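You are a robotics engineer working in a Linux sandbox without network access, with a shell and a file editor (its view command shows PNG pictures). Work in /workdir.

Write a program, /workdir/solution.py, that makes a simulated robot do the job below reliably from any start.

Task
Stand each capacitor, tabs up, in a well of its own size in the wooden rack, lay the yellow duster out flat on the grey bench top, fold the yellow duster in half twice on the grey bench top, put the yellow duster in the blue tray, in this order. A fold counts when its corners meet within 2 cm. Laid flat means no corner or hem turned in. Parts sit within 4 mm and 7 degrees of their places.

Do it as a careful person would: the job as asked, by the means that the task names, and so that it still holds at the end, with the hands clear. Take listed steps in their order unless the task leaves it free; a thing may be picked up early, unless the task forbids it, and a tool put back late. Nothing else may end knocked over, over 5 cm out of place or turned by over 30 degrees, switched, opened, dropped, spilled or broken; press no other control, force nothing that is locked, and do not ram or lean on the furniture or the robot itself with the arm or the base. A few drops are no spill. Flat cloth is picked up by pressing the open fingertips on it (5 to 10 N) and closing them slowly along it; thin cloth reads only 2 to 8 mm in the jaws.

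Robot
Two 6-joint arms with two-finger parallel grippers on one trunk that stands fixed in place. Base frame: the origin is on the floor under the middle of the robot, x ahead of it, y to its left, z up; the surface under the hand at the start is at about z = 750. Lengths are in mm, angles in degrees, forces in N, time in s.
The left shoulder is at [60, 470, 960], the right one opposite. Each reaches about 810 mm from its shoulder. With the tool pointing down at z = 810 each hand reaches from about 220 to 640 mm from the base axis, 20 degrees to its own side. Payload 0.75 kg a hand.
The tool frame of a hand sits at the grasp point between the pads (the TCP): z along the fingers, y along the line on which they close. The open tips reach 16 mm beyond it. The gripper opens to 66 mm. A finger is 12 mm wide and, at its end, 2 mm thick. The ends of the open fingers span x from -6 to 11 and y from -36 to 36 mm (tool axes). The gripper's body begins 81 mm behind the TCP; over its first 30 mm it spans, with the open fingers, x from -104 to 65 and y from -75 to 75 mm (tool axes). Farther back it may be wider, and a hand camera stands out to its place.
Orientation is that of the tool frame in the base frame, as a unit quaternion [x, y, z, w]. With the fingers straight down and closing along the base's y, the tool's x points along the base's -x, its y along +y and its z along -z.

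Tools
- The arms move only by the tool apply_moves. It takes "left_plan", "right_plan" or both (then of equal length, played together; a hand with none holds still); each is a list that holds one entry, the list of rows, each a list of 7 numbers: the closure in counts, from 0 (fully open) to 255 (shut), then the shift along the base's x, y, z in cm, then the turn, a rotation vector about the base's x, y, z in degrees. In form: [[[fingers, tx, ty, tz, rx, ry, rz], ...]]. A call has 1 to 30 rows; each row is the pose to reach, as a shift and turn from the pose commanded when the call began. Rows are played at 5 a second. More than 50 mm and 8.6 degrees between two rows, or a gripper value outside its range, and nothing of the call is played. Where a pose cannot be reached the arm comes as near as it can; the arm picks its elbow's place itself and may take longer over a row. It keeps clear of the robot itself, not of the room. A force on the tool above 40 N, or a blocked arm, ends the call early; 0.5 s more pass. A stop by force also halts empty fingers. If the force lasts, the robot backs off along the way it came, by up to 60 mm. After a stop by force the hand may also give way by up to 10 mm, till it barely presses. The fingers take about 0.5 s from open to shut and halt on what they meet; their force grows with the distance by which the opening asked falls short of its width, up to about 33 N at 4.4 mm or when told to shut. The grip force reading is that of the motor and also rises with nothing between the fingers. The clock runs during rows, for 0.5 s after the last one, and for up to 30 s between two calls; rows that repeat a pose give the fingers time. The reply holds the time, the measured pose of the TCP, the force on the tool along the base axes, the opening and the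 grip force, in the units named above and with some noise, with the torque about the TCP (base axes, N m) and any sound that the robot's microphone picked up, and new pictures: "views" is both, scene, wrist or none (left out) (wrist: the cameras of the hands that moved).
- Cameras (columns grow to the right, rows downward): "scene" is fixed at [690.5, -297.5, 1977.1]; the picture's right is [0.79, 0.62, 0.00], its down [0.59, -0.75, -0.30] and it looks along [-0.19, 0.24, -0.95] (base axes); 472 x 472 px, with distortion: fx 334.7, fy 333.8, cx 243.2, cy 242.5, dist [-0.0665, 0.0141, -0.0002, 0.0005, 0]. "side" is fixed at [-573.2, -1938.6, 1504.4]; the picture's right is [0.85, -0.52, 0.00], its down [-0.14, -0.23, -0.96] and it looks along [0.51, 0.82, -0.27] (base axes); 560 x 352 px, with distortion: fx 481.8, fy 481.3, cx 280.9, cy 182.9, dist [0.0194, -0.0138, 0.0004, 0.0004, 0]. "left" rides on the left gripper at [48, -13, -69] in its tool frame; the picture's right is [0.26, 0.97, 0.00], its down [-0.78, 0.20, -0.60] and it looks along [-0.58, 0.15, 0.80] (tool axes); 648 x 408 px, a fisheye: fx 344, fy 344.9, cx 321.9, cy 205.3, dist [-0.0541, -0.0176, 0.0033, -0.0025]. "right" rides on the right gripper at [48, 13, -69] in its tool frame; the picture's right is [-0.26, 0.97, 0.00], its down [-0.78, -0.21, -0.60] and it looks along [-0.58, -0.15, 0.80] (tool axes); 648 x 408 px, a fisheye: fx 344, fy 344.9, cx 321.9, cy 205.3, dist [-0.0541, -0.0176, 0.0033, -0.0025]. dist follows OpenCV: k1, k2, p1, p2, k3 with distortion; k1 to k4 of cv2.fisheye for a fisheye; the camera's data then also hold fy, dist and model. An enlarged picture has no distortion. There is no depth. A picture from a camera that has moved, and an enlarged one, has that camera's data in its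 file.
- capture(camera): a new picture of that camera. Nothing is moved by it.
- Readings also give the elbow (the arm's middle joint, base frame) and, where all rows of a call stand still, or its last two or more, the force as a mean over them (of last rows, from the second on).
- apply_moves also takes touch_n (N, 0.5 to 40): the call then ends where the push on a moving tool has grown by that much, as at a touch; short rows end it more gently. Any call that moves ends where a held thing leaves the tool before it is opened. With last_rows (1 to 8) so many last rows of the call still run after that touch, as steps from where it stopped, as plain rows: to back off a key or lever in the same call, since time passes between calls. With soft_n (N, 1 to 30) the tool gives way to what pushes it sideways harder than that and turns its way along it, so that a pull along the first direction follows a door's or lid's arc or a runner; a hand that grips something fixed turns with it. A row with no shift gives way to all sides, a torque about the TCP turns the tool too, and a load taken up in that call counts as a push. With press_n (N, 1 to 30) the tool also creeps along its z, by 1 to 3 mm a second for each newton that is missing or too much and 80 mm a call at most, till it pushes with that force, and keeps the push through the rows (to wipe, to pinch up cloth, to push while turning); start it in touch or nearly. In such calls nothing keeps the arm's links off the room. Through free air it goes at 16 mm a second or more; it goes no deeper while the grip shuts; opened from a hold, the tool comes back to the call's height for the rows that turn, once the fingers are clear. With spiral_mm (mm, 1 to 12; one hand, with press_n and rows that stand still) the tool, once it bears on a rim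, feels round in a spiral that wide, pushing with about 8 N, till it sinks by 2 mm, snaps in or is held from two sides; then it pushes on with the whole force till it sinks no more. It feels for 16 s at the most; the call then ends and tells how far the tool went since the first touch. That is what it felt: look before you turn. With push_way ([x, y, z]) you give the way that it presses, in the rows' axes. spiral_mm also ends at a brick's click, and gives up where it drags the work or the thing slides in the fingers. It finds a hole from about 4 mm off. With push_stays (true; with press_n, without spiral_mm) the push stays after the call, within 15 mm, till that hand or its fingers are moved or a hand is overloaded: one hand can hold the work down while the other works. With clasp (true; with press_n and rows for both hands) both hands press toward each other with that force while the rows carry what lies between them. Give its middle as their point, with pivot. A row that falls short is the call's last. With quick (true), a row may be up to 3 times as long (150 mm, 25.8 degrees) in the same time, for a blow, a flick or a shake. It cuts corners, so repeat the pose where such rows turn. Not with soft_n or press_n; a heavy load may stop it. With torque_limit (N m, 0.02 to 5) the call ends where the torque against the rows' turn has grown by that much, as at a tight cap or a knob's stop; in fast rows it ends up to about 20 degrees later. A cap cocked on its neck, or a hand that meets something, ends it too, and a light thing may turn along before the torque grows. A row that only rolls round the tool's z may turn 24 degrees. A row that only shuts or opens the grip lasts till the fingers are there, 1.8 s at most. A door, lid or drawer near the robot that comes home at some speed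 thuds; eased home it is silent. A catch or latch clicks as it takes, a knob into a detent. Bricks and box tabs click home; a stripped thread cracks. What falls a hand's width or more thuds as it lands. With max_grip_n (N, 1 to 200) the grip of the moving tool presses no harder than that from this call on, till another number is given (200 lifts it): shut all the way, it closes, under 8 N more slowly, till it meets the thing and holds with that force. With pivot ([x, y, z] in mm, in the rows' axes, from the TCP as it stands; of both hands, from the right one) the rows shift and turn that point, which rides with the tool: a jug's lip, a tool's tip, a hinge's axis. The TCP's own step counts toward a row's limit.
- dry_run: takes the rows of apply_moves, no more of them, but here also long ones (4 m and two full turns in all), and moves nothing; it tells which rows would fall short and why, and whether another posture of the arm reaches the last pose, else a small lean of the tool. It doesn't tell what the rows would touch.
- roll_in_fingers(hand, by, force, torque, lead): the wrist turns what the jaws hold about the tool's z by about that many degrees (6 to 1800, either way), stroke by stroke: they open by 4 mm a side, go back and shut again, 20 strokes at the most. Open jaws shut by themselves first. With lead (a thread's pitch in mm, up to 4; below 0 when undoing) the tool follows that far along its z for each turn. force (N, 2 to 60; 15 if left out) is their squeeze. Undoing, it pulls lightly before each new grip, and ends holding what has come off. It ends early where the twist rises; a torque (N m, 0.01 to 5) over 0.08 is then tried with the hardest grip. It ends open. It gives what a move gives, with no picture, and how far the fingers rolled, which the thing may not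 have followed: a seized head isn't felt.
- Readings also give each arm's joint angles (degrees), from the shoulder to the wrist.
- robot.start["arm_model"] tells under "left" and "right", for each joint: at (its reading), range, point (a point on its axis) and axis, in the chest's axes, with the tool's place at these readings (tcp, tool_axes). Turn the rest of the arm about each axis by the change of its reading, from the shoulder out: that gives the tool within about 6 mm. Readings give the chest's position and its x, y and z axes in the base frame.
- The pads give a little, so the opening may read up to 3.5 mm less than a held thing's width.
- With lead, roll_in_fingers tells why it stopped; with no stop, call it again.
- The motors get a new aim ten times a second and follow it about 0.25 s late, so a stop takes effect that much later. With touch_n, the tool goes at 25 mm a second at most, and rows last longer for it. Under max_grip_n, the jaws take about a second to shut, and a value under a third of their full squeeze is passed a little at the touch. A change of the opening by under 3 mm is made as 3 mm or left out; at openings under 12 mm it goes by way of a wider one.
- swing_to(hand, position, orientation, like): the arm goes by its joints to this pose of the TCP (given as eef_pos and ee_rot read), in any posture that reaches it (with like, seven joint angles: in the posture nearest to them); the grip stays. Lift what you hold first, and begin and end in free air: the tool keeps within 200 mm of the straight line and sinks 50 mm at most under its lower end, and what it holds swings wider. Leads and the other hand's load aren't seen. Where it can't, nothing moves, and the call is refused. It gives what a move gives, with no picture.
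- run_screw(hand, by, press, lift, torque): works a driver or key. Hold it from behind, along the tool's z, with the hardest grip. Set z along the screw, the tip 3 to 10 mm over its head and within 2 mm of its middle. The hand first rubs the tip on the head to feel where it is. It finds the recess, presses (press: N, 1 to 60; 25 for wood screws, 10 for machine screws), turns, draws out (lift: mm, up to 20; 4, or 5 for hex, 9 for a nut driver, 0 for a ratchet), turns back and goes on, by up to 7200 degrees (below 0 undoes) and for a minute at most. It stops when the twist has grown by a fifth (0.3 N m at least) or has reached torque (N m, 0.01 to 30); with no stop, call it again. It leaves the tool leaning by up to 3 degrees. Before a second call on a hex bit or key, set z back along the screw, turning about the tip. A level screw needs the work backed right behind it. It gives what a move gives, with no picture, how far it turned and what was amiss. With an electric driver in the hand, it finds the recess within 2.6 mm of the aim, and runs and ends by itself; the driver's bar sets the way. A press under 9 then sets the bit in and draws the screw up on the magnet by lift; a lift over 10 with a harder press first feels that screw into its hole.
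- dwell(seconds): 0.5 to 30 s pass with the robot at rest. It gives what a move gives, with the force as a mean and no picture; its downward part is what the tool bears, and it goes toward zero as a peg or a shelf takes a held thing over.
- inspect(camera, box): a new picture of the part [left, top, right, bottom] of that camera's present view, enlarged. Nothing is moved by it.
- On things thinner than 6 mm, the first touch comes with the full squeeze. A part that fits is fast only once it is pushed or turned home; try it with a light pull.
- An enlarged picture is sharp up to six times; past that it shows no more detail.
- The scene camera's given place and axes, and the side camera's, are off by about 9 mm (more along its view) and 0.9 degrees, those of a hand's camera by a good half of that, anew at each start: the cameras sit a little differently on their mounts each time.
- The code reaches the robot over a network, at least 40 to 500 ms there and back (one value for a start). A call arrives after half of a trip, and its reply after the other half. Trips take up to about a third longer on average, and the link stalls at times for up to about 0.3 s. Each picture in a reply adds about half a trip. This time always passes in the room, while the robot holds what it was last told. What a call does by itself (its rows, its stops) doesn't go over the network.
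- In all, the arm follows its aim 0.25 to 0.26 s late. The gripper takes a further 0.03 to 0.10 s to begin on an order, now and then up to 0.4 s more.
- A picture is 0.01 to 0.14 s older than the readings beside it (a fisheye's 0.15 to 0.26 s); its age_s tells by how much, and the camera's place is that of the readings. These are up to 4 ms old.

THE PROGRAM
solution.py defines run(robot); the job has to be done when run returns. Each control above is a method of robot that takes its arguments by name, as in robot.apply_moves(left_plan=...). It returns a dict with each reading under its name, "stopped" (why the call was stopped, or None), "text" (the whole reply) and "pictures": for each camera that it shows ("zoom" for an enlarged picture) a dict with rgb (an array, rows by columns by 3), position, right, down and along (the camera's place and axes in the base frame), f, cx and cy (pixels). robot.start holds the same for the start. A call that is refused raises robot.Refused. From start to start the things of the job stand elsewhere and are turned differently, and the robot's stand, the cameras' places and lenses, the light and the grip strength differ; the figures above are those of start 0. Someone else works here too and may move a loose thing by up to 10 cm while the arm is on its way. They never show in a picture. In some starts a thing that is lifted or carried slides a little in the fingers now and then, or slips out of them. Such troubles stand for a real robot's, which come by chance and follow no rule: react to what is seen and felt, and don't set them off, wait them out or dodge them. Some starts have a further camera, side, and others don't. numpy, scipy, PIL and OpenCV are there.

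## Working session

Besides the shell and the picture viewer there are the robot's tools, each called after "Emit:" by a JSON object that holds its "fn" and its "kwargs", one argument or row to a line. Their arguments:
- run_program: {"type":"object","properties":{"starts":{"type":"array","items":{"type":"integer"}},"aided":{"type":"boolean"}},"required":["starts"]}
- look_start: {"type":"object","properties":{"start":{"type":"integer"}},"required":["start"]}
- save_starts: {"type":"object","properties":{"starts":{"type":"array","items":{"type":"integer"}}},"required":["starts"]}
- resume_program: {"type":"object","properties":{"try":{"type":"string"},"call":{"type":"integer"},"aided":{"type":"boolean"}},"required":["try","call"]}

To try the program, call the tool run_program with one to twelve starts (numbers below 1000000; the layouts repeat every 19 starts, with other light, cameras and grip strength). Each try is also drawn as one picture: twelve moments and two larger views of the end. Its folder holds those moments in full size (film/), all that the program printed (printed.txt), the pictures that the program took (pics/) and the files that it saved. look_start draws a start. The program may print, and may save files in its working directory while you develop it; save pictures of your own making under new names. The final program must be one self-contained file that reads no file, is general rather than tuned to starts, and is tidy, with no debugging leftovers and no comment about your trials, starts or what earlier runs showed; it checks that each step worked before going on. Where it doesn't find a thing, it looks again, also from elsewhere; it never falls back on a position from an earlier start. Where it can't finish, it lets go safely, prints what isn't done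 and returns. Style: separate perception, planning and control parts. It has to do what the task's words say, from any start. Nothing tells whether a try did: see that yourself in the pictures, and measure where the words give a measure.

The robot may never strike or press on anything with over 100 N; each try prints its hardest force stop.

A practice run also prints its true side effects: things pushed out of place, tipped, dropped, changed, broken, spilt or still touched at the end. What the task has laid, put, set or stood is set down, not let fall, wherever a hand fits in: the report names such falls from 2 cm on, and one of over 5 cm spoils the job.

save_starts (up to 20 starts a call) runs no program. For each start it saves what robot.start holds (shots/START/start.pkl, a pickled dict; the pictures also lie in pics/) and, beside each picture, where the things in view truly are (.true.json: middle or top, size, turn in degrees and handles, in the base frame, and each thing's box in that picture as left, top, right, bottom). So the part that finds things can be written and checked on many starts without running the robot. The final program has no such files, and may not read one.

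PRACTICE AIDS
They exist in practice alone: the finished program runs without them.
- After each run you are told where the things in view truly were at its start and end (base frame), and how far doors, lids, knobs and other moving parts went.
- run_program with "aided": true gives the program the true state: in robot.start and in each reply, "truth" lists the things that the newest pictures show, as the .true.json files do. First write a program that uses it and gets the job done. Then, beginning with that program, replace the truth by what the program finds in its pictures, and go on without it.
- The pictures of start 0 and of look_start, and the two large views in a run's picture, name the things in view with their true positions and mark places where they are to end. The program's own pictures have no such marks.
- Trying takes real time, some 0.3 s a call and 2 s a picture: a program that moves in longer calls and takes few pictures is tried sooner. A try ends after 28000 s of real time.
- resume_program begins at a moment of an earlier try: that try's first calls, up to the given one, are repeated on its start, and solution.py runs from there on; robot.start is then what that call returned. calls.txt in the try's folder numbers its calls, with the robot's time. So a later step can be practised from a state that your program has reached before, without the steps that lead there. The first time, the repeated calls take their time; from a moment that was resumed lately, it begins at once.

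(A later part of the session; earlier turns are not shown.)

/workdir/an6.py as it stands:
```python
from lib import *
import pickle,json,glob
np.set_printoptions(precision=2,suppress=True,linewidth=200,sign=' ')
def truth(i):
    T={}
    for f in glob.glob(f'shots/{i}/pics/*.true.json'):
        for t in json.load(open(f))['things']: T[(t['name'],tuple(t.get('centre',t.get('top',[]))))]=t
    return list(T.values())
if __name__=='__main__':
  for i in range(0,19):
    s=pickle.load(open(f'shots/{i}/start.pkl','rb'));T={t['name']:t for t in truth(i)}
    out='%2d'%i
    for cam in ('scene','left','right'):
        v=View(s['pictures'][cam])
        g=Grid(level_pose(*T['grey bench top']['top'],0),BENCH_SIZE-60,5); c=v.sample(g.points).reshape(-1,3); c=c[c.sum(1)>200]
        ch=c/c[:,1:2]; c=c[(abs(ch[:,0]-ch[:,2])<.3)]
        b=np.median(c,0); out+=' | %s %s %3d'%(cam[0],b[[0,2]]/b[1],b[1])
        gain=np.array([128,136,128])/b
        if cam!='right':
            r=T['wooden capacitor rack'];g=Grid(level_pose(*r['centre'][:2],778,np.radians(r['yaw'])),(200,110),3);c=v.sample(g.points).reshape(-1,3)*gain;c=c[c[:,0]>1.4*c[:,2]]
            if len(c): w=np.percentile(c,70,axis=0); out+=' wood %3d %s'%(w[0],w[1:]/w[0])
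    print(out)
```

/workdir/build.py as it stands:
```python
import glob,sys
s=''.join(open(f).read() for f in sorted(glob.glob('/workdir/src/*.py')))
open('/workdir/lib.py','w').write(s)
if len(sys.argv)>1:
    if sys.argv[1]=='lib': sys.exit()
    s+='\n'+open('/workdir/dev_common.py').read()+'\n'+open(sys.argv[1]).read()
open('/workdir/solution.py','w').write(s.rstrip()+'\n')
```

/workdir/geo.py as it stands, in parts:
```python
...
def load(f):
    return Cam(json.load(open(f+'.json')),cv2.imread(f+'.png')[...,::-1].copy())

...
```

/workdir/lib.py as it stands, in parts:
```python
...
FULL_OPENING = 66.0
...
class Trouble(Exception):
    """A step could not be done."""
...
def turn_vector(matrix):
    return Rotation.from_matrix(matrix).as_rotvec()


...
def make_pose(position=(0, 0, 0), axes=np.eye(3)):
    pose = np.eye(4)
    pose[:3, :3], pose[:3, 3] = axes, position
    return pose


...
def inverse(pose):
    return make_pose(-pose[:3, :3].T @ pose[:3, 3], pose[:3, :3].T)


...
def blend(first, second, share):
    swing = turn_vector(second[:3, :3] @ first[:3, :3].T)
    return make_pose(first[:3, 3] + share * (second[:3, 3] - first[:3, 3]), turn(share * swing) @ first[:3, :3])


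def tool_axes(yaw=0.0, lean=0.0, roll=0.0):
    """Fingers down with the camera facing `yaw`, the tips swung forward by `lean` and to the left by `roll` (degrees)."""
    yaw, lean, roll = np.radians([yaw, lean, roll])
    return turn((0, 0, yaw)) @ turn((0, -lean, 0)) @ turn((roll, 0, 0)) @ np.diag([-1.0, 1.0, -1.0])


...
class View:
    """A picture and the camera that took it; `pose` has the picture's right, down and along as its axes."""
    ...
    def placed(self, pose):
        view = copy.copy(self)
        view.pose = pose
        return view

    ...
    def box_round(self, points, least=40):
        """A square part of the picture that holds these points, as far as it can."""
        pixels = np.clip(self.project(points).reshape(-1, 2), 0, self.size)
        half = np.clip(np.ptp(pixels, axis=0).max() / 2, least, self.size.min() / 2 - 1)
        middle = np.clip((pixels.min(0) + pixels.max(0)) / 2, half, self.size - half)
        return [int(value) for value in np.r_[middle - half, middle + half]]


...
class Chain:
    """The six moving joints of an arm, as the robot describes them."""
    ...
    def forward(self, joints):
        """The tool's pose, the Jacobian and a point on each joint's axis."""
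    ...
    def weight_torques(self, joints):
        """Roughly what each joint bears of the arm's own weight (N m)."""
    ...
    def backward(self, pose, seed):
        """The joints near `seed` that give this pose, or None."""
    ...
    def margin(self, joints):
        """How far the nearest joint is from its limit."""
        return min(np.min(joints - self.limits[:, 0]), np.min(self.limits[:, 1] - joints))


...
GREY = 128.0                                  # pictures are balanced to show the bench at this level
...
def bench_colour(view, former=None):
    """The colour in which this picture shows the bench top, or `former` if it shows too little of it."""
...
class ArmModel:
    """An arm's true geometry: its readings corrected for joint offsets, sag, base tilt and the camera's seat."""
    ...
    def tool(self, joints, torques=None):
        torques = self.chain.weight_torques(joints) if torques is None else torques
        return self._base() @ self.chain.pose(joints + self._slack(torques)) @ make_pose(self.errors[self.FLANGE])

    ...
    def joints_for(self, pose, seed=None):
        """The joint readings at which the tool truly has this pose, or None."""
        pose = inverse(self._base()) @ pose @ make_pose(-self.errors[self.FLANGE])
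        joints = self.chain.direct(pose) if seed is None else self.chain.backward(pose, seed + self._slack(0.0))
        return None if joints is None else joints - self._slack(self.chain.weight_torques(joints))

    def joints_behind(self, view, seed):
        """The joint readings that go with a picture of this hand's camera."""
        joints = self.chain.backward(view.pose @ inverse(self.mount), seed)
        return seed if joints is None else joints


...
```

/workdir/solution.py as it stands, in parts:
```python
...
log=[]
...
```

```bash
cd /workdir && cat > src/h_control.py <<'EOF'


# ======================================================================================================
# Control
# ======================================================================================================

ROW_TIME, MOST_ROWS = 0.2, 30
ROW_SHIFT, ROW_TURN = 48.0, np.radians(8.3)


class Friction:
    """Learns how far from its aim each joint comes to rest: it sags under its load and drags against its motion."""

    def __init__(self):
        # For each joint, in degrees: offset, sag per N m, drag, drag per N m.
        self.terms = np.array([[0, 0, 0.12, 0], [0, 0.11, 0.2, 0.075], [0, 0.05, 0.15, 0.06]] + [[0, 0, 0.25, 0]] * 3)
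        self.spread = np.tile(np.diag(np.array([0.15, 0.04, 0.1, 0.02]) ** 2), (6, 1, 1))

    @staticmethod
    def _factors(torques, ways):
        return np.stack([np.ones(6), torques, -ways, -ways * np.abs(torques)], 1)

    def lag(self, torques, ways):
        return np.radians(np.sum(self._factors(torques, ways) * self.terms, 1))

    def learn(self, torques, ways, lag, travel):
        """Takes in the lag of those joints that came to rest after moving."""
        misses = np.degrees(lag - self.lag(torques, ways))
        for i, factors in enumerate(self._factors(torques, ways)):
            if abs(ways[i]) > 0.9 and abs(misses[i]) < 1.5:
                self.spread[i] += np.diag([1.0, 0, 0.3, 0]) * (0.02 + 0.002 * min(np.degrees(travel), 30)) ** 2
                gain = self.spread[i] @ factors / (factors @ self.spread[i] @ factors + 0.06 ** 2)
                self.terms[i] += gain * misses[i]
                self.spread[i] -= np.outer(gain, factors @ self.spread[i])

    def expect_new_load(self):
        self.spread[:, 0, 0] += np.array([0, 0.3, 0.2, 0.1, 0.2, 0]) ** 2


class Arm:
    """What is known of one arm: its readings, the pose that it was last told, and its grip."""

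    def __init__(self, side, start):
        self.side = side
        self.model, self.friction = ArmModel(side, start), Friction()
        self.bench_colour = bench_colour(View(start['pictures'][side]))
        self.command = None
        self.closure = 0.0
        self.read(start)

    def read(self, reply):
        joints = np.radians(np.array(reply[self.side + '_joint angles'])[Chain.JOINTS])
        pose, jacobian, _ = self.model.chain.forward(joints)
        miss, shifts = reply[self.side + '_eef_pos'] - pose[:3, 3], jacobian[:3]
        self.joints = joints + shifts.T @ np.linalg.solve(shifts @ shifts.T + 150 ** 2 * np.eye(3), miss)
        self.opening = reply[self.side + '_gripper_width']
        self.grip_force = reply[self.side + '_gripper_force']

    @property
    def pose(self):
        return self.model.tool(self.joints)

    @property
    def position(self):
        return self.pose[:3, 3]

    def joints_along(self, poses):
        track, joints = [], self.joints
        for pose in poses:
            joints = self.model.joints_for(pose, joints)
            if joints is None or self.model.chain.margin(joints) < np.radians(1):
                raise Trouble(f'the {self.side} arm does not reach {np.round(pose[:3, 3])}')
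            track.append(joints)
        return np.array(track)

    def aims_along(self, track):
        """Joint aims that make up for sag and drag, and the way in which each joint moves last."""
        aims, ways, former = [], np.zeros(6), self.joints
        for joints in track:
            step = joints - former
            ways = np.where(np.abs(step) > np.radians(0.015), np.sign(step), ways)
            former = np.where(np.abs(step) > np.radians(0.015), joints, former)
            aims.append(joints - self.friction.lag(self.model.chain.weight_torques(joints), ways))
        return aims, ways

    def resting_aim(self, joints):
        """The aim under which the joints stay where they are without creeping."""
        return joints - self.friction.lag(self.model.chain.weight_torques(joints), np.zeros(6))

    def row(self, command, closure):
        swing = turn_vector(command[:3, :3] @ self.command[:3, :3].T)
        return [float(value) for value in np.r_[closure, (command[:3, 3] - self.command[:3, 3]) / 10, np.degrees(swing)]]


def closure_for(opening):
    return float(np.clip(255 * (1 - opening / FULL_OPENING), 0, 255))


def separation(first, second):
    """Distance and angle between two poses."""
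    return np.linalg.norm(first[:3, 3] - second[:3, 3]), np.linalg.norm(turn_vector(first[:3, :3] @ second[:3, :3].T))


def timed_rows(routes, speed, spin):
    """The poses, row by row, along routes of equally many poses, played together with a gentle start and end."""
    legs = np.array([[separation(a, b) for a, b in zip(route, route[1:])] for route in routes]).max(0)
    ends = np.r_[0, np.cumsum(np.maximum(legs[:, 0] / speed, np.degrees(legs[:, 1]) / spin) + 1e-6)]
    count = int(np.ceil(ends[-1] / ROW_TIME + (0.9 if ends[-1] > 0.05 else 0)))
    paces = np.minimum(1.0, np.minimum(np.arange(1, count + 1), np.arange(count, 0, -1)) / 2)
    marks = np.interp(np.cumsum(paces) / paces.sum() * ends[-1], ends, np.arange(len(ends)))
    spots = [(min(int(mark), len(legs) - 1), mark - min(int(mark), len(legs) - 1)) for mark in marks]
    return [[blend(route[leg], route[leg + 1], share) for leg, share in spots] for route in routes]


def within_row_limits(starts, commands):
    """The rows of commands for several arms, with more put in wherever a step would be too long."""
    rows, former = [], starts
    for row in zip(*commands):
        steps = np.array([separation(a, b) for a, b in zip(former, row)]) / (ROW_SHIFT, ROW_TURN)
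        parts = int(steps.max()) + 1
        rows += [[blend(a, b, (i + 1) / parts) for a, b in zip(former, row)] for i in range(parts)]
        former = row
    return rows


class Rig:
    """The robot's two arms and its cameras. Poses are true ones, as far as the arms' models know."""

    def __init__(self, robot):
        self.robot = robot
        self.left, self.right = self.arms = tuple(Arm(side, robot.start) for side in ('left', 'right'))
        scene = View(robot.start['pictures']['scene'])
        self.scene_pose, self.scene_given, self.scene_colour = scene.pose, scene.pose, bench_colour(scene)
        self.scene_frame = scene

    def _call(self, control, **arguments):
        reply = getattr(self.robot, control)(**arguments)
        if 'left_joint angles' in reply:
            for arm in self.arms:
                arm.read(reply)
        return reply

    def _swing(self, arm, joints):
        command = arm.model.chain.pose(arm.resting_aim(joints))
        reply = self._call('swing_to', hand=arm.side, position=command[:3, 3].tolist(),
                           orientation=Rotation.from_matrix(command[:3, :3]).as_quat().tolist(),
                           like=np.insert(np.degrees(joints), 2, 0.0).tolist())
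        arm.command = None if reply['stopped'] else command

    def know_command(self, arm):
        """Rows count from the pose last told, which a stop or a press changes; a swing on the spot sets it anew."""
        for _ in range(3):
            if arm.command is None:
                self._swing(arm, arm.joints)
        if arm.command is None:
            raise Trouble(f'the {arm.side} arm is held up')

    def _play(self, arms, rows, closures=None, **options):
        """Plays rows of commands; gives the last reply."""
        calls = -(-len(rows) // MOST_ROWS)
        for part in np.array_split(np.arange(len(rows)), calls):
            plans = {arm.side + '_plan': [[arm.row(rows[k][i], arm.closure if closures is None else closures[k][i])
                                           for k in part]] for i, arm in enumerate(arms)}
            reply = self._call('apply_moves', **plans, **options)
            for i, arm in enumerate(arms):
                arm.command = None if reply['stopped'] else rows[part[-1]][i]
            if reply['stopped']:
                break
        return reply

    def move(self, routes, speed=160.0, spin=36.0, free=True):
        """Takes each arm through its list of poses; with `free` nothing is to hold the hands back."""
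        arms = list(routes)
        for arm in arms:
            self.know_command(arm)
        timed = timed_rows([[arm.pose] + list(routes[arm]) for arm in arms], speed, spin)
        tracks = [arm.joints_along(poses) for arm, poses in zip(arms, timed)]
        plans = [arm.aims_along(track) for arm, track in zip(arms, tracks)]
        commands = [[arm.model.chain.pose(aim) for aim in aims + [aims[-1], arm.resting_aim(track[-1])]]
                    for arm, track, (aims, _) in zip(arms, tracks, plans)]
        before = [arm.joints for arm in arms]
        reply = self._play(arms, within_row_limits([arm.command for arm in arms], commands))
        if reply['stopped']:
            raise Trouble(reply['stopped'])
        for arm, track, (aims, ways), was in zip(arms, tracks, plans, before):
            if free:
                moved = np.abs(arm.joints - was) > np.radians(0.08)
                arm.friction.learn(arm.model.chain.weight_torques(arm.joints), ways * moved,
                                   arm.joints - aims[-1], np.abs(track[-1] - was).max())

    def go(self, arm, *poses, **manner):
        self.move({arm: poses}, **manner)

    def settle(self, arm, pose, tolerance=0.5, tries=4):
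        """Corrects the hand's pose till it is within `tolerance` mm."""
        for _ in range(tries):
            distance, angle = separation(arm.pose, pose)
            if distance + 60 * angle < tolerance:
                return
            self.go(arm, pose, speed=60)

    def grip(self, openings, rows=1, **options):
        """Sets the openings of the hands, which stand still, over so many rows."""
        arms = list(openings)
        for arm in arms:
            self.know_command(arm)
        closures = np.linspace([arm.closure for arm in arms], [closure_for(openings[arm]) for arm in arms], rows + 1)[1:]
        for arm, closure in zip(arms, closures[-1]):
            arm.closure = closure
        self._play(arms, [[arm.command for arm in arms]] * rows, closures, **options)

    def look(self, arm, points=None):
        """A picture from a hand's camera, enlarged round `points` if they are given."""
        if points is None:
            view = View(self._call('capture', camera=arm.side)['pictures'][arm.side])
            arm.bench_colour = bench_colour(view, arm.bench_colour)
            arm.joints = arm.model.joints_behind(view, arm.joints)
            arm.frame = view
            pose = arm.pose @ arm.model.seat
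        else:
            box = arm.frame.placed(arm.pose @ arm.model.seat).box_round(points)
            view = View(self._call('inspect', camera=arm.side, box=box)['pictures']['zoom'])
            arm.bench_colour = bench_colour(view, arm.bench_colour)
            pose = arm.pose @ arm.model.seat @ inverse(arm.model.chain.pose(arm.joints) @ arm.model.mount) @ view.pose
        view.rgb *= GREY / arm.bench_colour
        return view.placed(pose)

    def overview(self, points=None):
        """A picture from the scene camera, enlarged round `points` if they are given."""
        if points is None:
            view = View(self._call('capture', camera='scene')['pictures']['scene'])
        else:
            box = self.scene_frame.placed(self.scene_pose).box_round(points)
            view = View(self._call('inspect', camera='scene', box=box)['pictures']['zoom'])
        self.scene_colour = bench_colour(view, self.scene_colour)
        view.rgb *= GREY / self.scene_colour
        return view.placed(self.scene_pose @ inverse(self.scene_given) @ view.pose)
EOF
python3 - <<'EOF'
import re
s=open('/workdir/src/h_control.py').read()
s=s.replace("""        self.bench_colour = bench_colour(View(start['pictures'][side]))
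""","""        self.frame = View(start['pictures'][side])
        self.bench_colour = bench_colour(self.frame)
""").replace("            arm.frame = view\n","")
open('/workdir/src/h_control.py','w').write(s)
EOF
cat > dev_common.py <<'EOF'
import pickle, time, os
np.set_printoptions(precision=2,suppress=True,linewidth=200,sign=' ')
class Spy:
    """Wraps the robot: keeps the newest truth and a log of calls."""
    def __init__(s,robot): s.r=robot; s.start=robot.start; s.Refused=robot.Refused; s.truth={}; s.log=[]; s.last=robot.start; s.t=0; s.note(robot.start)
    def note(s,r):
        for t in r.get('truth') or []:
            if 'capacitor' in t['name'] and 'rack' not in t['name']: continue
            s.truth[t['name']]=t
        if r.get('truth'): s.all=r['truth']
        s.t=r.get('t',s.t)
    def __getattr__(s,name):
        f=getattr(s.r,name)
        def g(**kw):
            t=time.time(); r=f(**kw); s.note(r); s.last=r
            s.log.append((name,{k:v for k,v in kw.items()},{k:v for k,v in r.items() if k not in('pictures',)},time.time()-t))
            return r
        return g
def save_state(rig,name,**extra):
    r=rig.robot; rig.robot=None
    pickle.dump((rig.__dict__,extra),open(name,'wb')) ; rig.robot=r
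def P(p,yaw=0,lean=0,roll=0): return make_pose(p,tool_axes(yaw,lean,roll))
def save_view(v,name): cv2.imwrite(name,np.clip(v.rgb,0,255).astype(np.uint8)[...,::-1])
EOF
cat > dev_ctl.py <<'EOF'
def run(robot):
    spy=Spy(robot); rig=Rig(spy); rng=np.random.default_rng(1)
    rig.go(rig.right,P((380,-250,950),30,10))
    for arm,c,y in ((rig.left,(420,400,930),0),(rig.right,(420,-150,900),35)):
        for k in range(12):
            pose=P(np.array(c)+rng.uniform(-1,1,3)*(110,130,40),y+rng.uniform(-30,30),rng.uniform(0,20))
            rig.go(arm,pose); e=[np.r_[arm.position-pose[:3,3],np.degrees(separation(arm.pose,pose)[1])]]; dq=np.degrees(arm.joints-arm.model.joints_for(pose,arm.joints))
            if k%3==2:
                for i in range(3):
                    rig.go(arm,pose,speed=60); e.append(np.r_[arm.position-pose[:3,3],np.degrees(separation(arm.pose,pose)[1])])
                p=arm.position; rig._call('dwell',seconds=4); e.append(arm.position-p)
            print(arm.side[0],round(spy.t),dq,*e)
        print(arm.friction.terms.T)
    print('real',sum(l[3] for l in spy.log),len(spy.log))
EOF
python3 build.py dev_ctl.py
```

```text
(no output)
```

Emit:
{"fn": "run_program", "kwargs": {
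  "starts": [3],
  "aided": true
}}

```text
start 3: the program ran to its end; ended at 122 s after 59 calls; force stops 0; side effects: none; picture: runs/006_start3/film.png
truly, at the start (base frame, mm): wooden capacitor rack middle [545.0, 391.0, 764.0], turned -105.0 degrees; blue capacitor middle [333.0, 370.0, 782.0], turned -112.0 degrees; blue capacitor middle [497.0, 558.0, 782.0], turned -97.0 degrees; white capacitor middle [447.0, 213.0, 785.0], turned -65.0 degrees; white capacitor middle [314.0, 447.0, 785.0], turned -87.0 degrees; silver capacitor middle [320.0, 590.0, 789.0], turned -72.0 degrees; silver capacitor middle [399.0, 386.0, 789.0], turned -68.0 degrees; black capacitor middle [390.0, 472.0, 793.0], turned -88.0 degrees; black capacitor middle [294.0, 286.0, 793.0], turned -71.0 degrees; yellow duster middle [431.0, 66.0, 768.0], its own corners [[517.0, 90.0, 751.0], [569.0, 37.0, 763.0], [298.0, 75.0, 752.0], [399.0, 164.0, 751.0]], 26% lying open; grey bench top top [600.0, 115.0, 750.0], turned 90.0 degrees; duster tray top [450.0, -250.0, 754.0], turned -90.0 degrees; blue tray middle [450.0, -250.0, 765.0], turned -90.0 degrees
truly, at the end (base frame, mm): wooden capacitor rack middle [545.0, 391.0, 764.0], turned -105.0 degrees; blue capacitor middle [333.0, 370.0, 782.0], turned -112.0 degrees; blue capacitor middle [497.0, 558.0, 782.0], turned -97.0 degrees; white capacitor middle [447.0, 213.0, 785.0], turned -65.0 degrees; white capacitor middle [314.0, 447.0, 785.0], turned -87.0 degrees; silver capacitor middle [320.0, 590.0, 789.0], turned -72.0 degrees; silver capacitor middle [399.0, 386.0, 789.0], turned -68.0 degrees; black capacitor middle [390.0, 472.0, 793.0], turned -88.0 degrees; black capacitor middle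 [294.0, 286.0, 793.0], turned -71.0 degrees; yellow duster middle [431.0, 66.0, 768.0], its own corners [[517.0, 90.0, 751.0], [569.0, 37.0, 763.0], [298.0, 75.0, 752.0], [399.0, 164.0, 751.0]], 26% lying open; grey bench top top [600.0, 115.0, 750.0], turned 90.0 degrees; duster tray top [450.0, -250.0, 754.0], turned -90.0 degrees; blue tray middle [450.0, -250.0, 765.0], turned -90.0 degrees
] [-0.53  0.1  -0.03]
l 22 [-0.31 -0.21  0.38  0.11  0.05 -0.25] [-1.25  2.53 -0.49  0.25]
l 24 [-0.15 -0.02  0.02 -0.    0.07  0.05] [ 0.    1.26 -0.04  0.23]
l 35 [-0.04  0.06  0.06  0.16  0.03 -0.13] [-0.47 -0.06 -0.77  0.17] [-0.04 -0.59 -0.12  0.46] [ 0.22  1.22  0.1   0.21] [ 0.49 -1.29  0.59  0.29] [ 0.55  0.25  0.52]
l 37 [ 0.11  0.25 -0.19 -0.31  0.    0.46] [ 0.98 -0.37 -0.6   0.31]
l 39 [-0.05  0.26 -0.63  0.22  0.21 -0.03] [ 1.75 -1.05  0.98  0.27]
l 50 [ 0.34 -0.2   0.37 -0.05 -0.27  0.11] [-1.   -2.23 -0.48  0.24] [-1.05  0.82 -0.56  0.19] [-1.66  0.67 -0.75  0.16] [-1.53  0.11 -0.94  0.33] [ 0.87 -0.33  1.07]
l 52 [ 0.    0.61 -0.34  0.02 -0.23  0.14] [ 2.46 -0.38 -1.8   0.17]
l 54 [-0.11 -0.08  0.3   0.14 -0.18 -0.13] [-1.05  0.32 -0.84  0.13]
l 65 [ 0.28  0.04 -0.58  0.07  0.56  0.21] [ 1.22 -1.44  2.62  0.09] [-1.29  0.8  -0.82  0.31] [-0.38  0.42 -0.59  0.18] [-0.06  1.09 -0.34  0.16] [-0.42  0.   -0.31]
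[[ 0.1   0.1  -0.07 -0.15  0.03  0.24]
 [ 0.    0.11  0.05 -0.01 -0.    0.  ]
 [ 0.14  0.31  0.17  0.23  0.01  0.21]
 [ 0.    0.07  0.04 -0.   -0.    0.  ]]
r 66 [ 0.05  0.03 -0.07 -0.24 -0.08 -0.08] [ 0.67  0.04  0.2   0.35]
r 68 [ 0.07 -0.12 -0.07  0.18  0.02  0.34] [-0.17  1.01  1.26  0.44]
r 78 [-0.14  0.05 -0.07  0.16  0.08 -0.56] [ 0.47 -0.34 -0.05  0.35] [ 1.08 -1.17  0.02  0.24] [-0.09 -1.68  0.1   0.1 ] [ 0.51 -1.69 -0.46  0.21] [ 0.11  0.34  0.36]
r 80 [ 0.09  0.03 -0.05  0.14  0.28  0.2 ] [-1.27  0.08 -0.22  0.35]
r 82 [ 0.22 -0.08  0.25 -0.38 -0.08  0.4 ] [-1.23  0.16 -0.62  0.24]
r 93 [-0.46 -0.17  0.25  0.53 -0.28 -0.54] [ 1.78 -1.47  0.15  0.49] [-1.33  0.55 -0.39  0.27] [ 1.07 -0.18  0.9   0.33] [-1.38  1.46  0.31  0.34] [ 0.26 -0.21  0.16]
r 96 [-0.17  0.08 -0.18 -0.29  0.13 -0.13] [ 1.61 -1.74  0.29  0.29]
r 98 [ 0.29  0.42 -0.38 -0.07  0.09  0.17] [ 0.29  2.49 -0.98  0.2 ]
r 108 [-0.14 -0.07  0.3  -0.06 -0.02  0.09] [-0.35 -1.94 -1.2   0.3 ] [-0.23 -0.14 -0.18  0.36] [-0.1  -0.8   0.94  0.42] [ 0.78 -1.26 -0.61  0.4 ] [ 0.17  0.53  0.22]
r 110 [ 0.    0.06  0.14  0.13 -0.11  0.15] [-0.63 -0.08 -1.13  0.26]
r 112 [-0.07 -0.35 -0.36 -0.05  0.38 -0.07] [ 1.53  0.4   3.77  0.34]
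r 122 [ 0.16  0.06 -0.21 -0.22  0.13  0.29] [ 0.16  0.95  0.6   0.14] [ 0.94  0.55  0.4   0.27] [ 1.34  0.15 -0.19  0.26] [-0.94 -1.87 -2.6   0.28] [ 0.32  0.32  0.33]
[[ 0.04  0.11 -0.06  0.03  0.19 -0.16]
 [ 0.    0.1   0.05  0.    0.01  0.  ]
 [ 0.04  0.12  0.07  0.07  0.27  0.04]
 [ 0.    0.08  0.05  0.   -0.    0.  ]]
real 85.5079231262207 59
```

```bash
cd /workdir && cat > an11.py <<'EOF'
from an6 import *
for run in ('004_start0',):
    st,log=pickle.load(open(f'runs/{run}/log.pkl','rb'))
    M={h:ArmModel(h,st) for h in('left','right')}
    for r in log[:80]:
        h=r.get('hand')
        if not h or h+'_joint angles' not in r: continue
        ch=M[h].chain;q=np.radians(np.array(r[h+'_joint angles'])[Chain.JOINTS])
        qc=ch.backward(make_pose(*r['cmd']),q)
        if qc is None: continue
        print(h[0],r.get('tag'),r['t'],'q',np.degrees(q),'dq',np.degrees(q-qc),'pos',np.array(r[h+'_eef_pos'])-r['cmd'][0],'fk',ch.pose(q)[:3,3]-r[h+'_eef_pos'])
EOF
python3 an11.py | cut -c1-220
```

```text
l swing 1.8 q [ 21.2  27.1  83.7   0.2  70.5  21. ] dq [ 0.09  0.07  1.16  0.19  0.04 -0.06] pos [-6.3  0.9 -6.3] fk [-0.07  0.15  0.1 ]
l dwell 3.3 q [ 21.2  27.3  83.4   0.2  70.5  21. ] dq [ 0.09  0.27  0.86  0.19  0.04 -0.06] pos [-4.8  0.7 -6.4] fk [-0.29 -0.14  0.02]
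l dwell 4.7 q [ 21.2  27.3  83.3   0.2  70.5  21. ] dq [ 0.09  0.27  0.76  0.19  0.04 -0.06] pos [-4.4  0.6 -6.3] fk [-0.2  -0.24  0.4 ]
l dwell 6.6 q [ 21.2  27.3  83.3   0.2  70.5  21. ] dq [ 0.09  0.27  0.76  0.19  0.04 -0.06] pos [-4.1  0.2 -6. ] fk [-0.5   0.16  0.1 ]
l dwell 9.6 q [ 21.2  27.4  83.2   0.2  70.5  21. ] dq [ 0.09  0.37  0.66  0.19  0.04 -0.06] pos [-3.6  0.2 -5.9] fk [-0.61  0.01 -0.33]
l dwell 14.6 q [ 21.1  27.4  83.1   0.2  70.5  21. ] dq [-0.01  0.37  0.56  0.19  0.04 -0.06] pos [-2.9  0.5 -6. ] fk [-0.51  0.28  0.25]
l dwell 23.7 q [ 21.1  27.5  83.    0.2  70.4  21. ] dq [-0.01  0.47  0.46  0.19 -0.06 -0.06] pos [-2.4  0.6 -6.5] fk [-0.3  -0.09  0.41]
l ramp 25.3 q [ 21.2  27.6  83.    0.2  70.4  21.3] dq [-0.06  0.32  0.71 -0.06 -0.31 -0.01] pos [-2.12  1.68 -5.88] fk [-0.4   0.09 -0.2 ]
l ramp 26.8 q [ 21.3  27.8  82.8   0.3  70.8  21.6] dq [-0.11  0.27  0.76 -0.21 -0.16  0.04] pos [-2.63  2.76 -5.95] fk [-0.25  0.12  0.06]
l ramp 28.2 q [ 21.4  27.9  82.7   0.8  70.8  21.6] dq [-0.16  0.12  0.91  0.04 -0.41 -0.21] pos [-3.02  2.24 -5.74] fk [ 0.24  0.17  0.33]
l ramp 29.6 q [ 21.5  28.3  82.3   1.   71.3  21.7] dq [-0.21  0.27  0.76 -0.01 -0.16 -0.36] pos [-2.61  2.92 -6.22] fk [-0.19  0.12  0.34]
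l ramp 31.1 q [ 21.7  28.7  82.    1.1  71.7  22.2] dq [-0.16  0.42  0.71 -0.16 -0.01 -0.11] pos [-2.59  3.2  -6.81] fk [-0.59  0.1  -0.04]
l ramp 32.5 q [ 22.   28.8  81.9   1.1  71.7  22.5] dq [-0.01  0.27  0.86 -0.41 -0.26 -0.06] pos [-3.05  2.88 -6.39] fk [-0.04 -0.03  0.01]
l ramp 33.8 q [ 22.   28.9  81.9   1.5  71.7  22.5] dq [-0.16  0.12  1.11 -0.26 -0.51 -0.31] pos [-2.61  3.06 -6.19] fk [-0.44  0.59 -0.18]
l ramp 35.2 q [ 22.3  29.3  81.5   1.7  72.2  23.2] dq [-0.01  0.27  0.96 -0.31 -0.26  0.14] pos [-2.95  2.74 -6.48] fk [-0.75  0.04 -0.36]
l ramp 36.7 q [ 22.4  29.7  80.8   2.2  72.8  23.2] dq [-0.06  0.42  0.51 -0.06  0.09 -0.11] pos [-2.49  2.31 -5.88] fk [-0.45 -0.31  0.03]
l ramp 38.2 q [ 22.6  29.8  80.7   2.2  72.8  23.4] dq [-0.01  0.27  0.66 -0.31 -0.16 -0.16] pos [-2.61  2.09 -5.58] fk [ 0.07  0.23  0.18]
l ramp 39.6 q [ 22.7  30.   80.6   2.6  73.1  23.7] dq [-0.06  0.22  0.81 -0.16 -0.11 -0.11] pos [-3.42  2.16 -6.18] fk [ 0.03  0.43  0.53]
l ramp 41.0 q [ 22.8  30.2  80.4   3.   73.1  23.9] dq [-0.11  0.17  0.86 -0.01 -0.36 -0.16] pos [-2.93  2.03 -5.79] fk [ 0.14  0.23  0.28]
l ramp 42.4 q [ 22.9  30.4  80.2   2.9  73.6  24.1] dq [ 0.14  0.62  0.41  0.14  0.39  0.29] pos [-3.92  0.26 -6.78] fk [-0.64 -0.07 -0.12]
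l ramp 43.8 q [ 22.8  30.4  80.3   2.7  72.9  23.5] dq [ 0.19  0.87  0.26  0.19 -0.06 -0.06] pos [-2.41 -1.41 -8.68] fk [-0.49  0.3   0.31]
l ramp 45.3 q [ 22.7  30.4  80.4   2.4  72.9  23.5] dq [ 0.24  1.12  0.11  0.14  0.19  0.19] pos [-2.99 -1.69 -9.88] fk [-0.38  0.48  0.21]
l ramp 46.6 q [ 22.5  30.4  80.4   2.4  72.8  23.3] dq [ 0.19  1.37 -0.14  0.39  0.34  0.24] pos [ -2.95  -1.66 -10.88] fk [-0.1  -0.14  0.38]
l ramp 48.1 q [ 22.4  30.4  80.9   1.8  72.2  22.9] dq [ 0.24  1.62  0.11  0.04 -0.01  0.09] pos [ -3.11  -1.04 -14.09] fk [-0.08  0.11  0.25]
l ramp 49.5 q [ 22.1  30.4  81.    1.8  72.2  22.7] dq [ 0.09  1.87 -0.04  0.29  0.24  0.14] pos [ -3.15  -0.92 -15.09] fk [-0.21  0.48 -0.02]
l ramp 51.0 q [ 22.1  30.4  81.    1.3  72.2  22.6] dq [ 0.24  2.12 -0.29  0.04  0.49  0.29] pos [ -2.99  -0.5  -15.81] fk [-0.4  -0.37 -0.16]
l ramp 52.4 q [ 21.9  30.3  81.4   1.1  71.8  22.4] dq [ 0.19  2.27 -0.14  0.09  0.34  0.34] pos [ -3.41  -0.48 -18.42] fk [-0.31  0.    0.5 ]
l ramp 53.8 q [ 21.7  30.3  81.7   0.9  71.4  21.9] dq [ 0.14  2.52 -0.09  0.14  0.19  0.09] pos [ -3.72  -0.36 -20.04] fk [ 0.03  0.13 -0.19]
l ramp 55.4 q [ 21.5  30.1  81.9   0.9  71.2  21.6] dq [ 0.09  2.57 -0.14  0.39  0.24  0.04] pos [ -3.53  -0.64 -20.85] fk [-0.25 -0.01  0.48]
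l ramp 56.9 q [ 21.4  29.8  82.2   0.3  70.8  21.6] dq [ 0.14  2.52 -0.09  0.04  0.09  0.29] pos [ -2.52  -0.42 -20.18] fk [-0.66  0.33 -0.06]
l ramp 58.2 q [ 21.3  29.6  82.4   0.1  70.7  21.1] dq [ 0.19  2.57 -0.14  0.09  0.24  0.04] pos [ -3.2  -0.5 -20.3] fk [-0.44 -0.03 -0.08]
l ramp 59.7 q [ 21.   29.2  82.9   0.   70.2  20.8] dq [ 0.04  2.42  0.11  0.24 -0.01 -0.01] pos [ -3.27   0.22 -20.23] fk [-0.34  0.02 -0.14]
l ramp 61.1 q [20.9 29.1 82.9 -0.3 70.2 20.8] dq [ 0.09  2.57 -0.14  0.19  0.24  0.24] pos [ -3.43  -0.06 -20.56] fk [ 0.04 -0.05  0.18]
l ramp 62.5 q [20.7 28.6 83.4 -0.6 69.6 20.2] dq [ 0.04  2.32  0.11  0.14 -0.11 -0.11] pos [ -2.88   0.25 -19.89] fk [-0.09  0.07  0.34]
l ramp 63.9 q [20.6 28.6 83.4 -0.8 69.6 20.1] dq [ 0.09  2.57 -0.14  0.19  0.14  0.04] pos [ -3.22  -0.23 -20.62] fk [ 0.23 -0.05  0.25]
l ramp 65.3 q [20.5 28.1 83.9 -1.3 69.2 19.9] dq [ 0.14  2.32  0.11 -0.06 -0.01  0.09] pos [ -2.95   0.49 -19.66] fk [-0.33 -0.23  0.14]
l ramp 66.7 q [20.3 27.9 84.1 -1.3 69.1 19.8] dq [ 0.09  2.37  0.06  0.19  0.14  0.24] pos [ -3.57   0.21 -19.8 ] fk [-0.13 -0.23  0.11]
l ramp 68.3 q [20.1 27.8 84.1 -1.4 69.1 19.2] dq [ 0.04  2.52 -0.19  0.34  0.39 -0.11] pos [ -3.48   0.02 -20.24] fk [ 0.06 -0.24  0.53]
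l ramp 69.8 q [19.9 27.4 84.6 -1.9 68.5 19.1] dq [-0.01  2.37  0.06  0.09  0.04  0.04] pos [ -2.78   0.84 -19.59] fk [-0.14  0.04 -0.09]
l ramp 71.1 q [19.8 27.2 84.8 -2.  68.5 18.6] dq [ 0.04  2.42  0.01  0.24  0.29 -0.21] pos [ -3.66   0.36 -20.03] fk [-0.15 -0.1   0.18]
l ramp 72.6 q [19.7 26.9 85.1 -2.5 68.3 18.6] dq [ 0.09  2.37  0.06 -0.01  0.34  0.04] pos [ -3.94   0.58 -19.98] fk [-0.05  0.16  0.33]
l ramp 74.0 q [19.4 26.5 85.4 -2.5 68.  18.2] dq [-0.06  2.22  0.11  0.24  0.29 -0.11] pos [ -3.7    1.1  -19.03] fk [-0.06 -0.01  0.32]
l ramp 75.4 q [19.4 26.4 85.6 -3.  67.8 18.3] dq [ 0.09  2.37  0.06 -0.01  0.34  0.24] pos [ -3.26   0.72 -19.29] fk [-0.66 -0.02 -0.36]
l ramp 76.9 q [19.4 26.3 85.6 -2.8 67.8 18.3] dq [-0.06  2.02  0.31 -0.06  0.09 -0.01] pos [ -3.1    2.2  -18.33] fk [-0.47 -0.16  0.32]
l ramp 78.2 q [19.5 26.3 85.6 -2.7 67.8 18.3] dq [-0.11  1.77  0.56 -0.21 -0.16 -0.26] pos [ -3.04   3.08 -17.28] fk [-0.44 -0.14  0.1 ]
l ramp 79.6 q [19.6 26.3 85.6 -2.1 68.  18.6] dq [-0.16  1.52  0.81  0.14 -0.21 -0.21] pos [ -4.06   2.46 -16.33] fk [-0.53  0.12 -0.07]
l ramp 81.0 q [19.8 26.3 85.5 -2.1 68.1 18.9] dq [-0.11  1.27  0.96 -0.11 -0.36 -0.16] pos [ -4.38   2.94 -14.69] fk [-0.07  0.03 -0.39]
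l ramp 82.4 q [19.9 26.3 85.1 -1.8 68.5 19.2] dq [-0.16  1.02  0.81 -0.06 -0.21 -0.11] pos [ -3.58   3.02 -12.14] fk [-0.25  0.   -0.17]
l ramp 83.8 q [20.1 26.3 85.1 -1.8 68.5 19.5] dq [-0.11  0.77  1.06 -0.31 -0.46 -0.06] pos [ -2.87   3.71 -10.9 ] fk [-0.98 -0.23 -0.57]
l ramp 85.2 q [20.2 26.3 84.6 -1.3 69.  19.6] dq [-0.16  0.52  0.81 -0.06 -0.21 -0.21] pos [-2.95  2.79 -7.96] fk [-0.34  0.07 -0.27]
l ramp 86.6 q [20.3 26.3 84.5 -0.9 69.1 19.9] dq [-0.21  0.27  0.96  0.09 -0.36 -0.16] pos [-2.92  2.57 -7.12] fk [-0.4   0.23  0.19]
l ramp 88.1 q [20.6 26.6 84.2 -0.9 69.2 20.2] dq [-0.06  0.32  0.91 -0.16 -0.51 -0.11] pos [-2.48  2.15 -7.19] fk [-0.28  0.01  0.12]
l ramp 89.5 q [20.7 26.8 83.9 -0.7 69.7 20.2] dq [-0.11  0.27  0.86 -0.21 -0.26 -0.36] pos [-3.03  3.14 -6.36] fk [-0.03 -0.23 -0.05]
l ramp 90.9 q [20.8 26.9 83.9 -0.3 69.8 20.6] dq [-0.16  0.12  1.11 -0.06 -0.41 -0.21] pos [-3.07  3.02 -6.33] fk [-0.62  0.05 -0.08]
l ramp 92.3 q [21.  27.3 83.5 -0.1 70.2 20.8] dq [-0.11  0.27  0.96 -0.11 -0.26 -0.26] pos [-3.4  2.6 -7.1] fk [-0.27  0.21  0.22]
l z 94.7 q [21.1 25.5 70.3 -0.1 87.3 20.8] dq [-0.01  2.43  0.87 -0.11 -0.25 -0.27] pos [ -0.5   1.  -24.3] fk [-0.57 -0.04 -0.23]
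l z 96.6 q [21.1 25.4 76.8 -0.1 79.  20.8] dq [-0.01  1.05 -0.22 -0.11  0.33 -0.26] pos [ 0.3  0.8 -7.9] fk [-0.49 -0.19  0.35]
l z 98.5 q [21.1 27.3 82.4 -0.1 70.8 20.8] dq [-0.01  0.27 -0.14 -0.11  0.34 -0.26] pos [-0.3  1.  -1.7] fk [-0.18 -0.29  0.2 ]
l z 100.1 q [21.1 30.6 85.3 -0.1 64.7 20.8] dq [-0.01  0.55 -0.37 -0.12  0.38 -0.26] pos [ 0.5  0.7 -2.4] fk [-0.49 -0.2  -0.38]
l z 101.7 q [21.1 29.5 83.3 -0.1 70.3 20.8] dq [-0.01  2.47  0.76 -0.11 -0.16 -0.26] pos [ -5.4   2.7 -23.9] fk [-0.58  0.13  0.07]
l z 104.1 q [21.2 25.2 70.7 -0.1 87.2 20.9] dq [ 0.09  2.13  1.27 -0.11 -0.35 -0.17] pos [ -2.    0.8 -23.8] fk [-0.61 -0.12 -0.3 ]
l z 105.9 q [21.2 25.2 77.  -0.1 79.  20.9] dq [ 0.09  0.85 -0.02 -0.11  0.33 -0.16] pos [-0.8  0.4 -6.7] fk [-0.48 -0.25 -0.21]
l z 107.7 q [21.1 27.  82.7 -0.1 70.8 20.9] dq [-0.01 -0.03  0.16 -0.11  0.34 -0.16] pos [-1.5  0.8 -1. ] fk [-0.15  0.36  0.49]
l z 109.3 q [21.1 30.4 85.4 -0.1 64.8 20.9] dq [-0.01  0.35 -0.27 -0.11  0.48 -0.16] pos [-0.4  0.3 -1.2] fk [-0.12  0.41 -0.39]
l z 111.0 q [21.2 29.6 83.2 -0.1 70.3 20.9] dq [ 0.09  2.57  0.66 -0.11 -0.16 -0.16] pos [ -5.5   2.  -24. ] fk [-0.4  -0.07 -0.18]
l z 113.4 q [21.2 25.4 70.6 -0.1 87.1 20.9] dq [ 0.09  2.33  1.17 -0.11 -0.45 -0.17] pos [ -1.2   0.4 -24.8] fk [-0.67 -0.01 -0.46]
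l z 115.2 q [21.2 25.3 76.9 -0.1 79.  20.9] dq [ 0.09  0.95 -0.12 -0.11  0.33 -0.16] pos [-0.4  0.3 -7.6] fk [-0.48 -0.3   0.37]
l z 117.1 q [21.2 27.2 82.9 -0.1 70.5 20.9] dq [ 0.09  0.17  0.35 -0.11  0.04 -0.16] pos [-1.4  0.6 -2.9] fk [-0.75 -0.12 -0.24]
l z 118.8 q [21.1 30.3 85.6 -0.1 64.7 20.9] dq [-0.01  0.25 -0.07 -0.12  0.38 -0.16] pos [-1.   0.2 -2. ] fk [-0.1   0.73  0.29]
l z 120.3 q [21.2 29.5 83.4 -0.1 70.1 20.9] dq [ 0.09  2.47  0.86 -0.11 -0.36 -0.16] pos [ -6.    2.4 -24.4] fk [-0.14 -0.38  0.07]
l up 122.7 q [21.2 25.6 70.1 -0.1 87.4 20.9] dq [ 0.09  2.53  0.67 -0.11 -0.15 -0.17] pos [ -0.3   0.  -24.3] fk [-0.62  0.02 -0.03]
l dwell 124.2 q [21.2 25.5 69.8 -0.1 87.6 20.9] dq [ 0.09  2.43  0.37 -0.11  0.05 -0.17] pos [ -0.1  -0.2 -22.3] fk [-0.38  0.05  0.34]
l dwell 125.7 q [21.2 25.5 69.7 -0.1 87.6 20.9] dq [ 0.09  2.43  0.27 -0.11  0.05 -0.17] pos [  0.1  -0.2 -21.7] fk [-0.21 -0.09  0.24]
l dwell 127.8 q [21.2 25.4 69.7 -0.1 87.6 20.9] dq [ 0.09  2.33  0.27 -0.11  0.05 -0.17] pos [  0.2  -0.4 -20.8] fk [-0.34  0.12  0.16]
l dwell 130.8 q [ 21.2  25.4  69.6   0.   87.6  20.9] dq [ 0.09  2.33  0.17 -0.01  0.05 -0.17] pos [  0.5  -0.5 -19.8] fk [-0.4  -0.25 -0.33]
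l dwell 135.8 q [ 21.2  25.2  69.5   0.   87.7  20.9] dq [ 0.09  2.13  0.07 -0.01  0.15 -0.17] pos [  0.7  -0.6 -18.5] fk [-0.63 -0.14  0.54]
l dwell 144.8 q [ 21.2  25.1  69.4   0.   87.7  20.9] dq [ 0.09  2.03 -0.03 -0.01  0.15 -0.17] pos [  0.7  -0.6 -16.7] fk [-0.3  -0.27  0.07]
r f 147.8 q [ 30.8  20.1  94.2   0.5  66.9  30.5] dq [ 0.08  0.46 -0.32  0.47  1.04 -0.15] pos [-3.1  0.9 -2.1] fk [ 0.05 -0.22  0.26]
```

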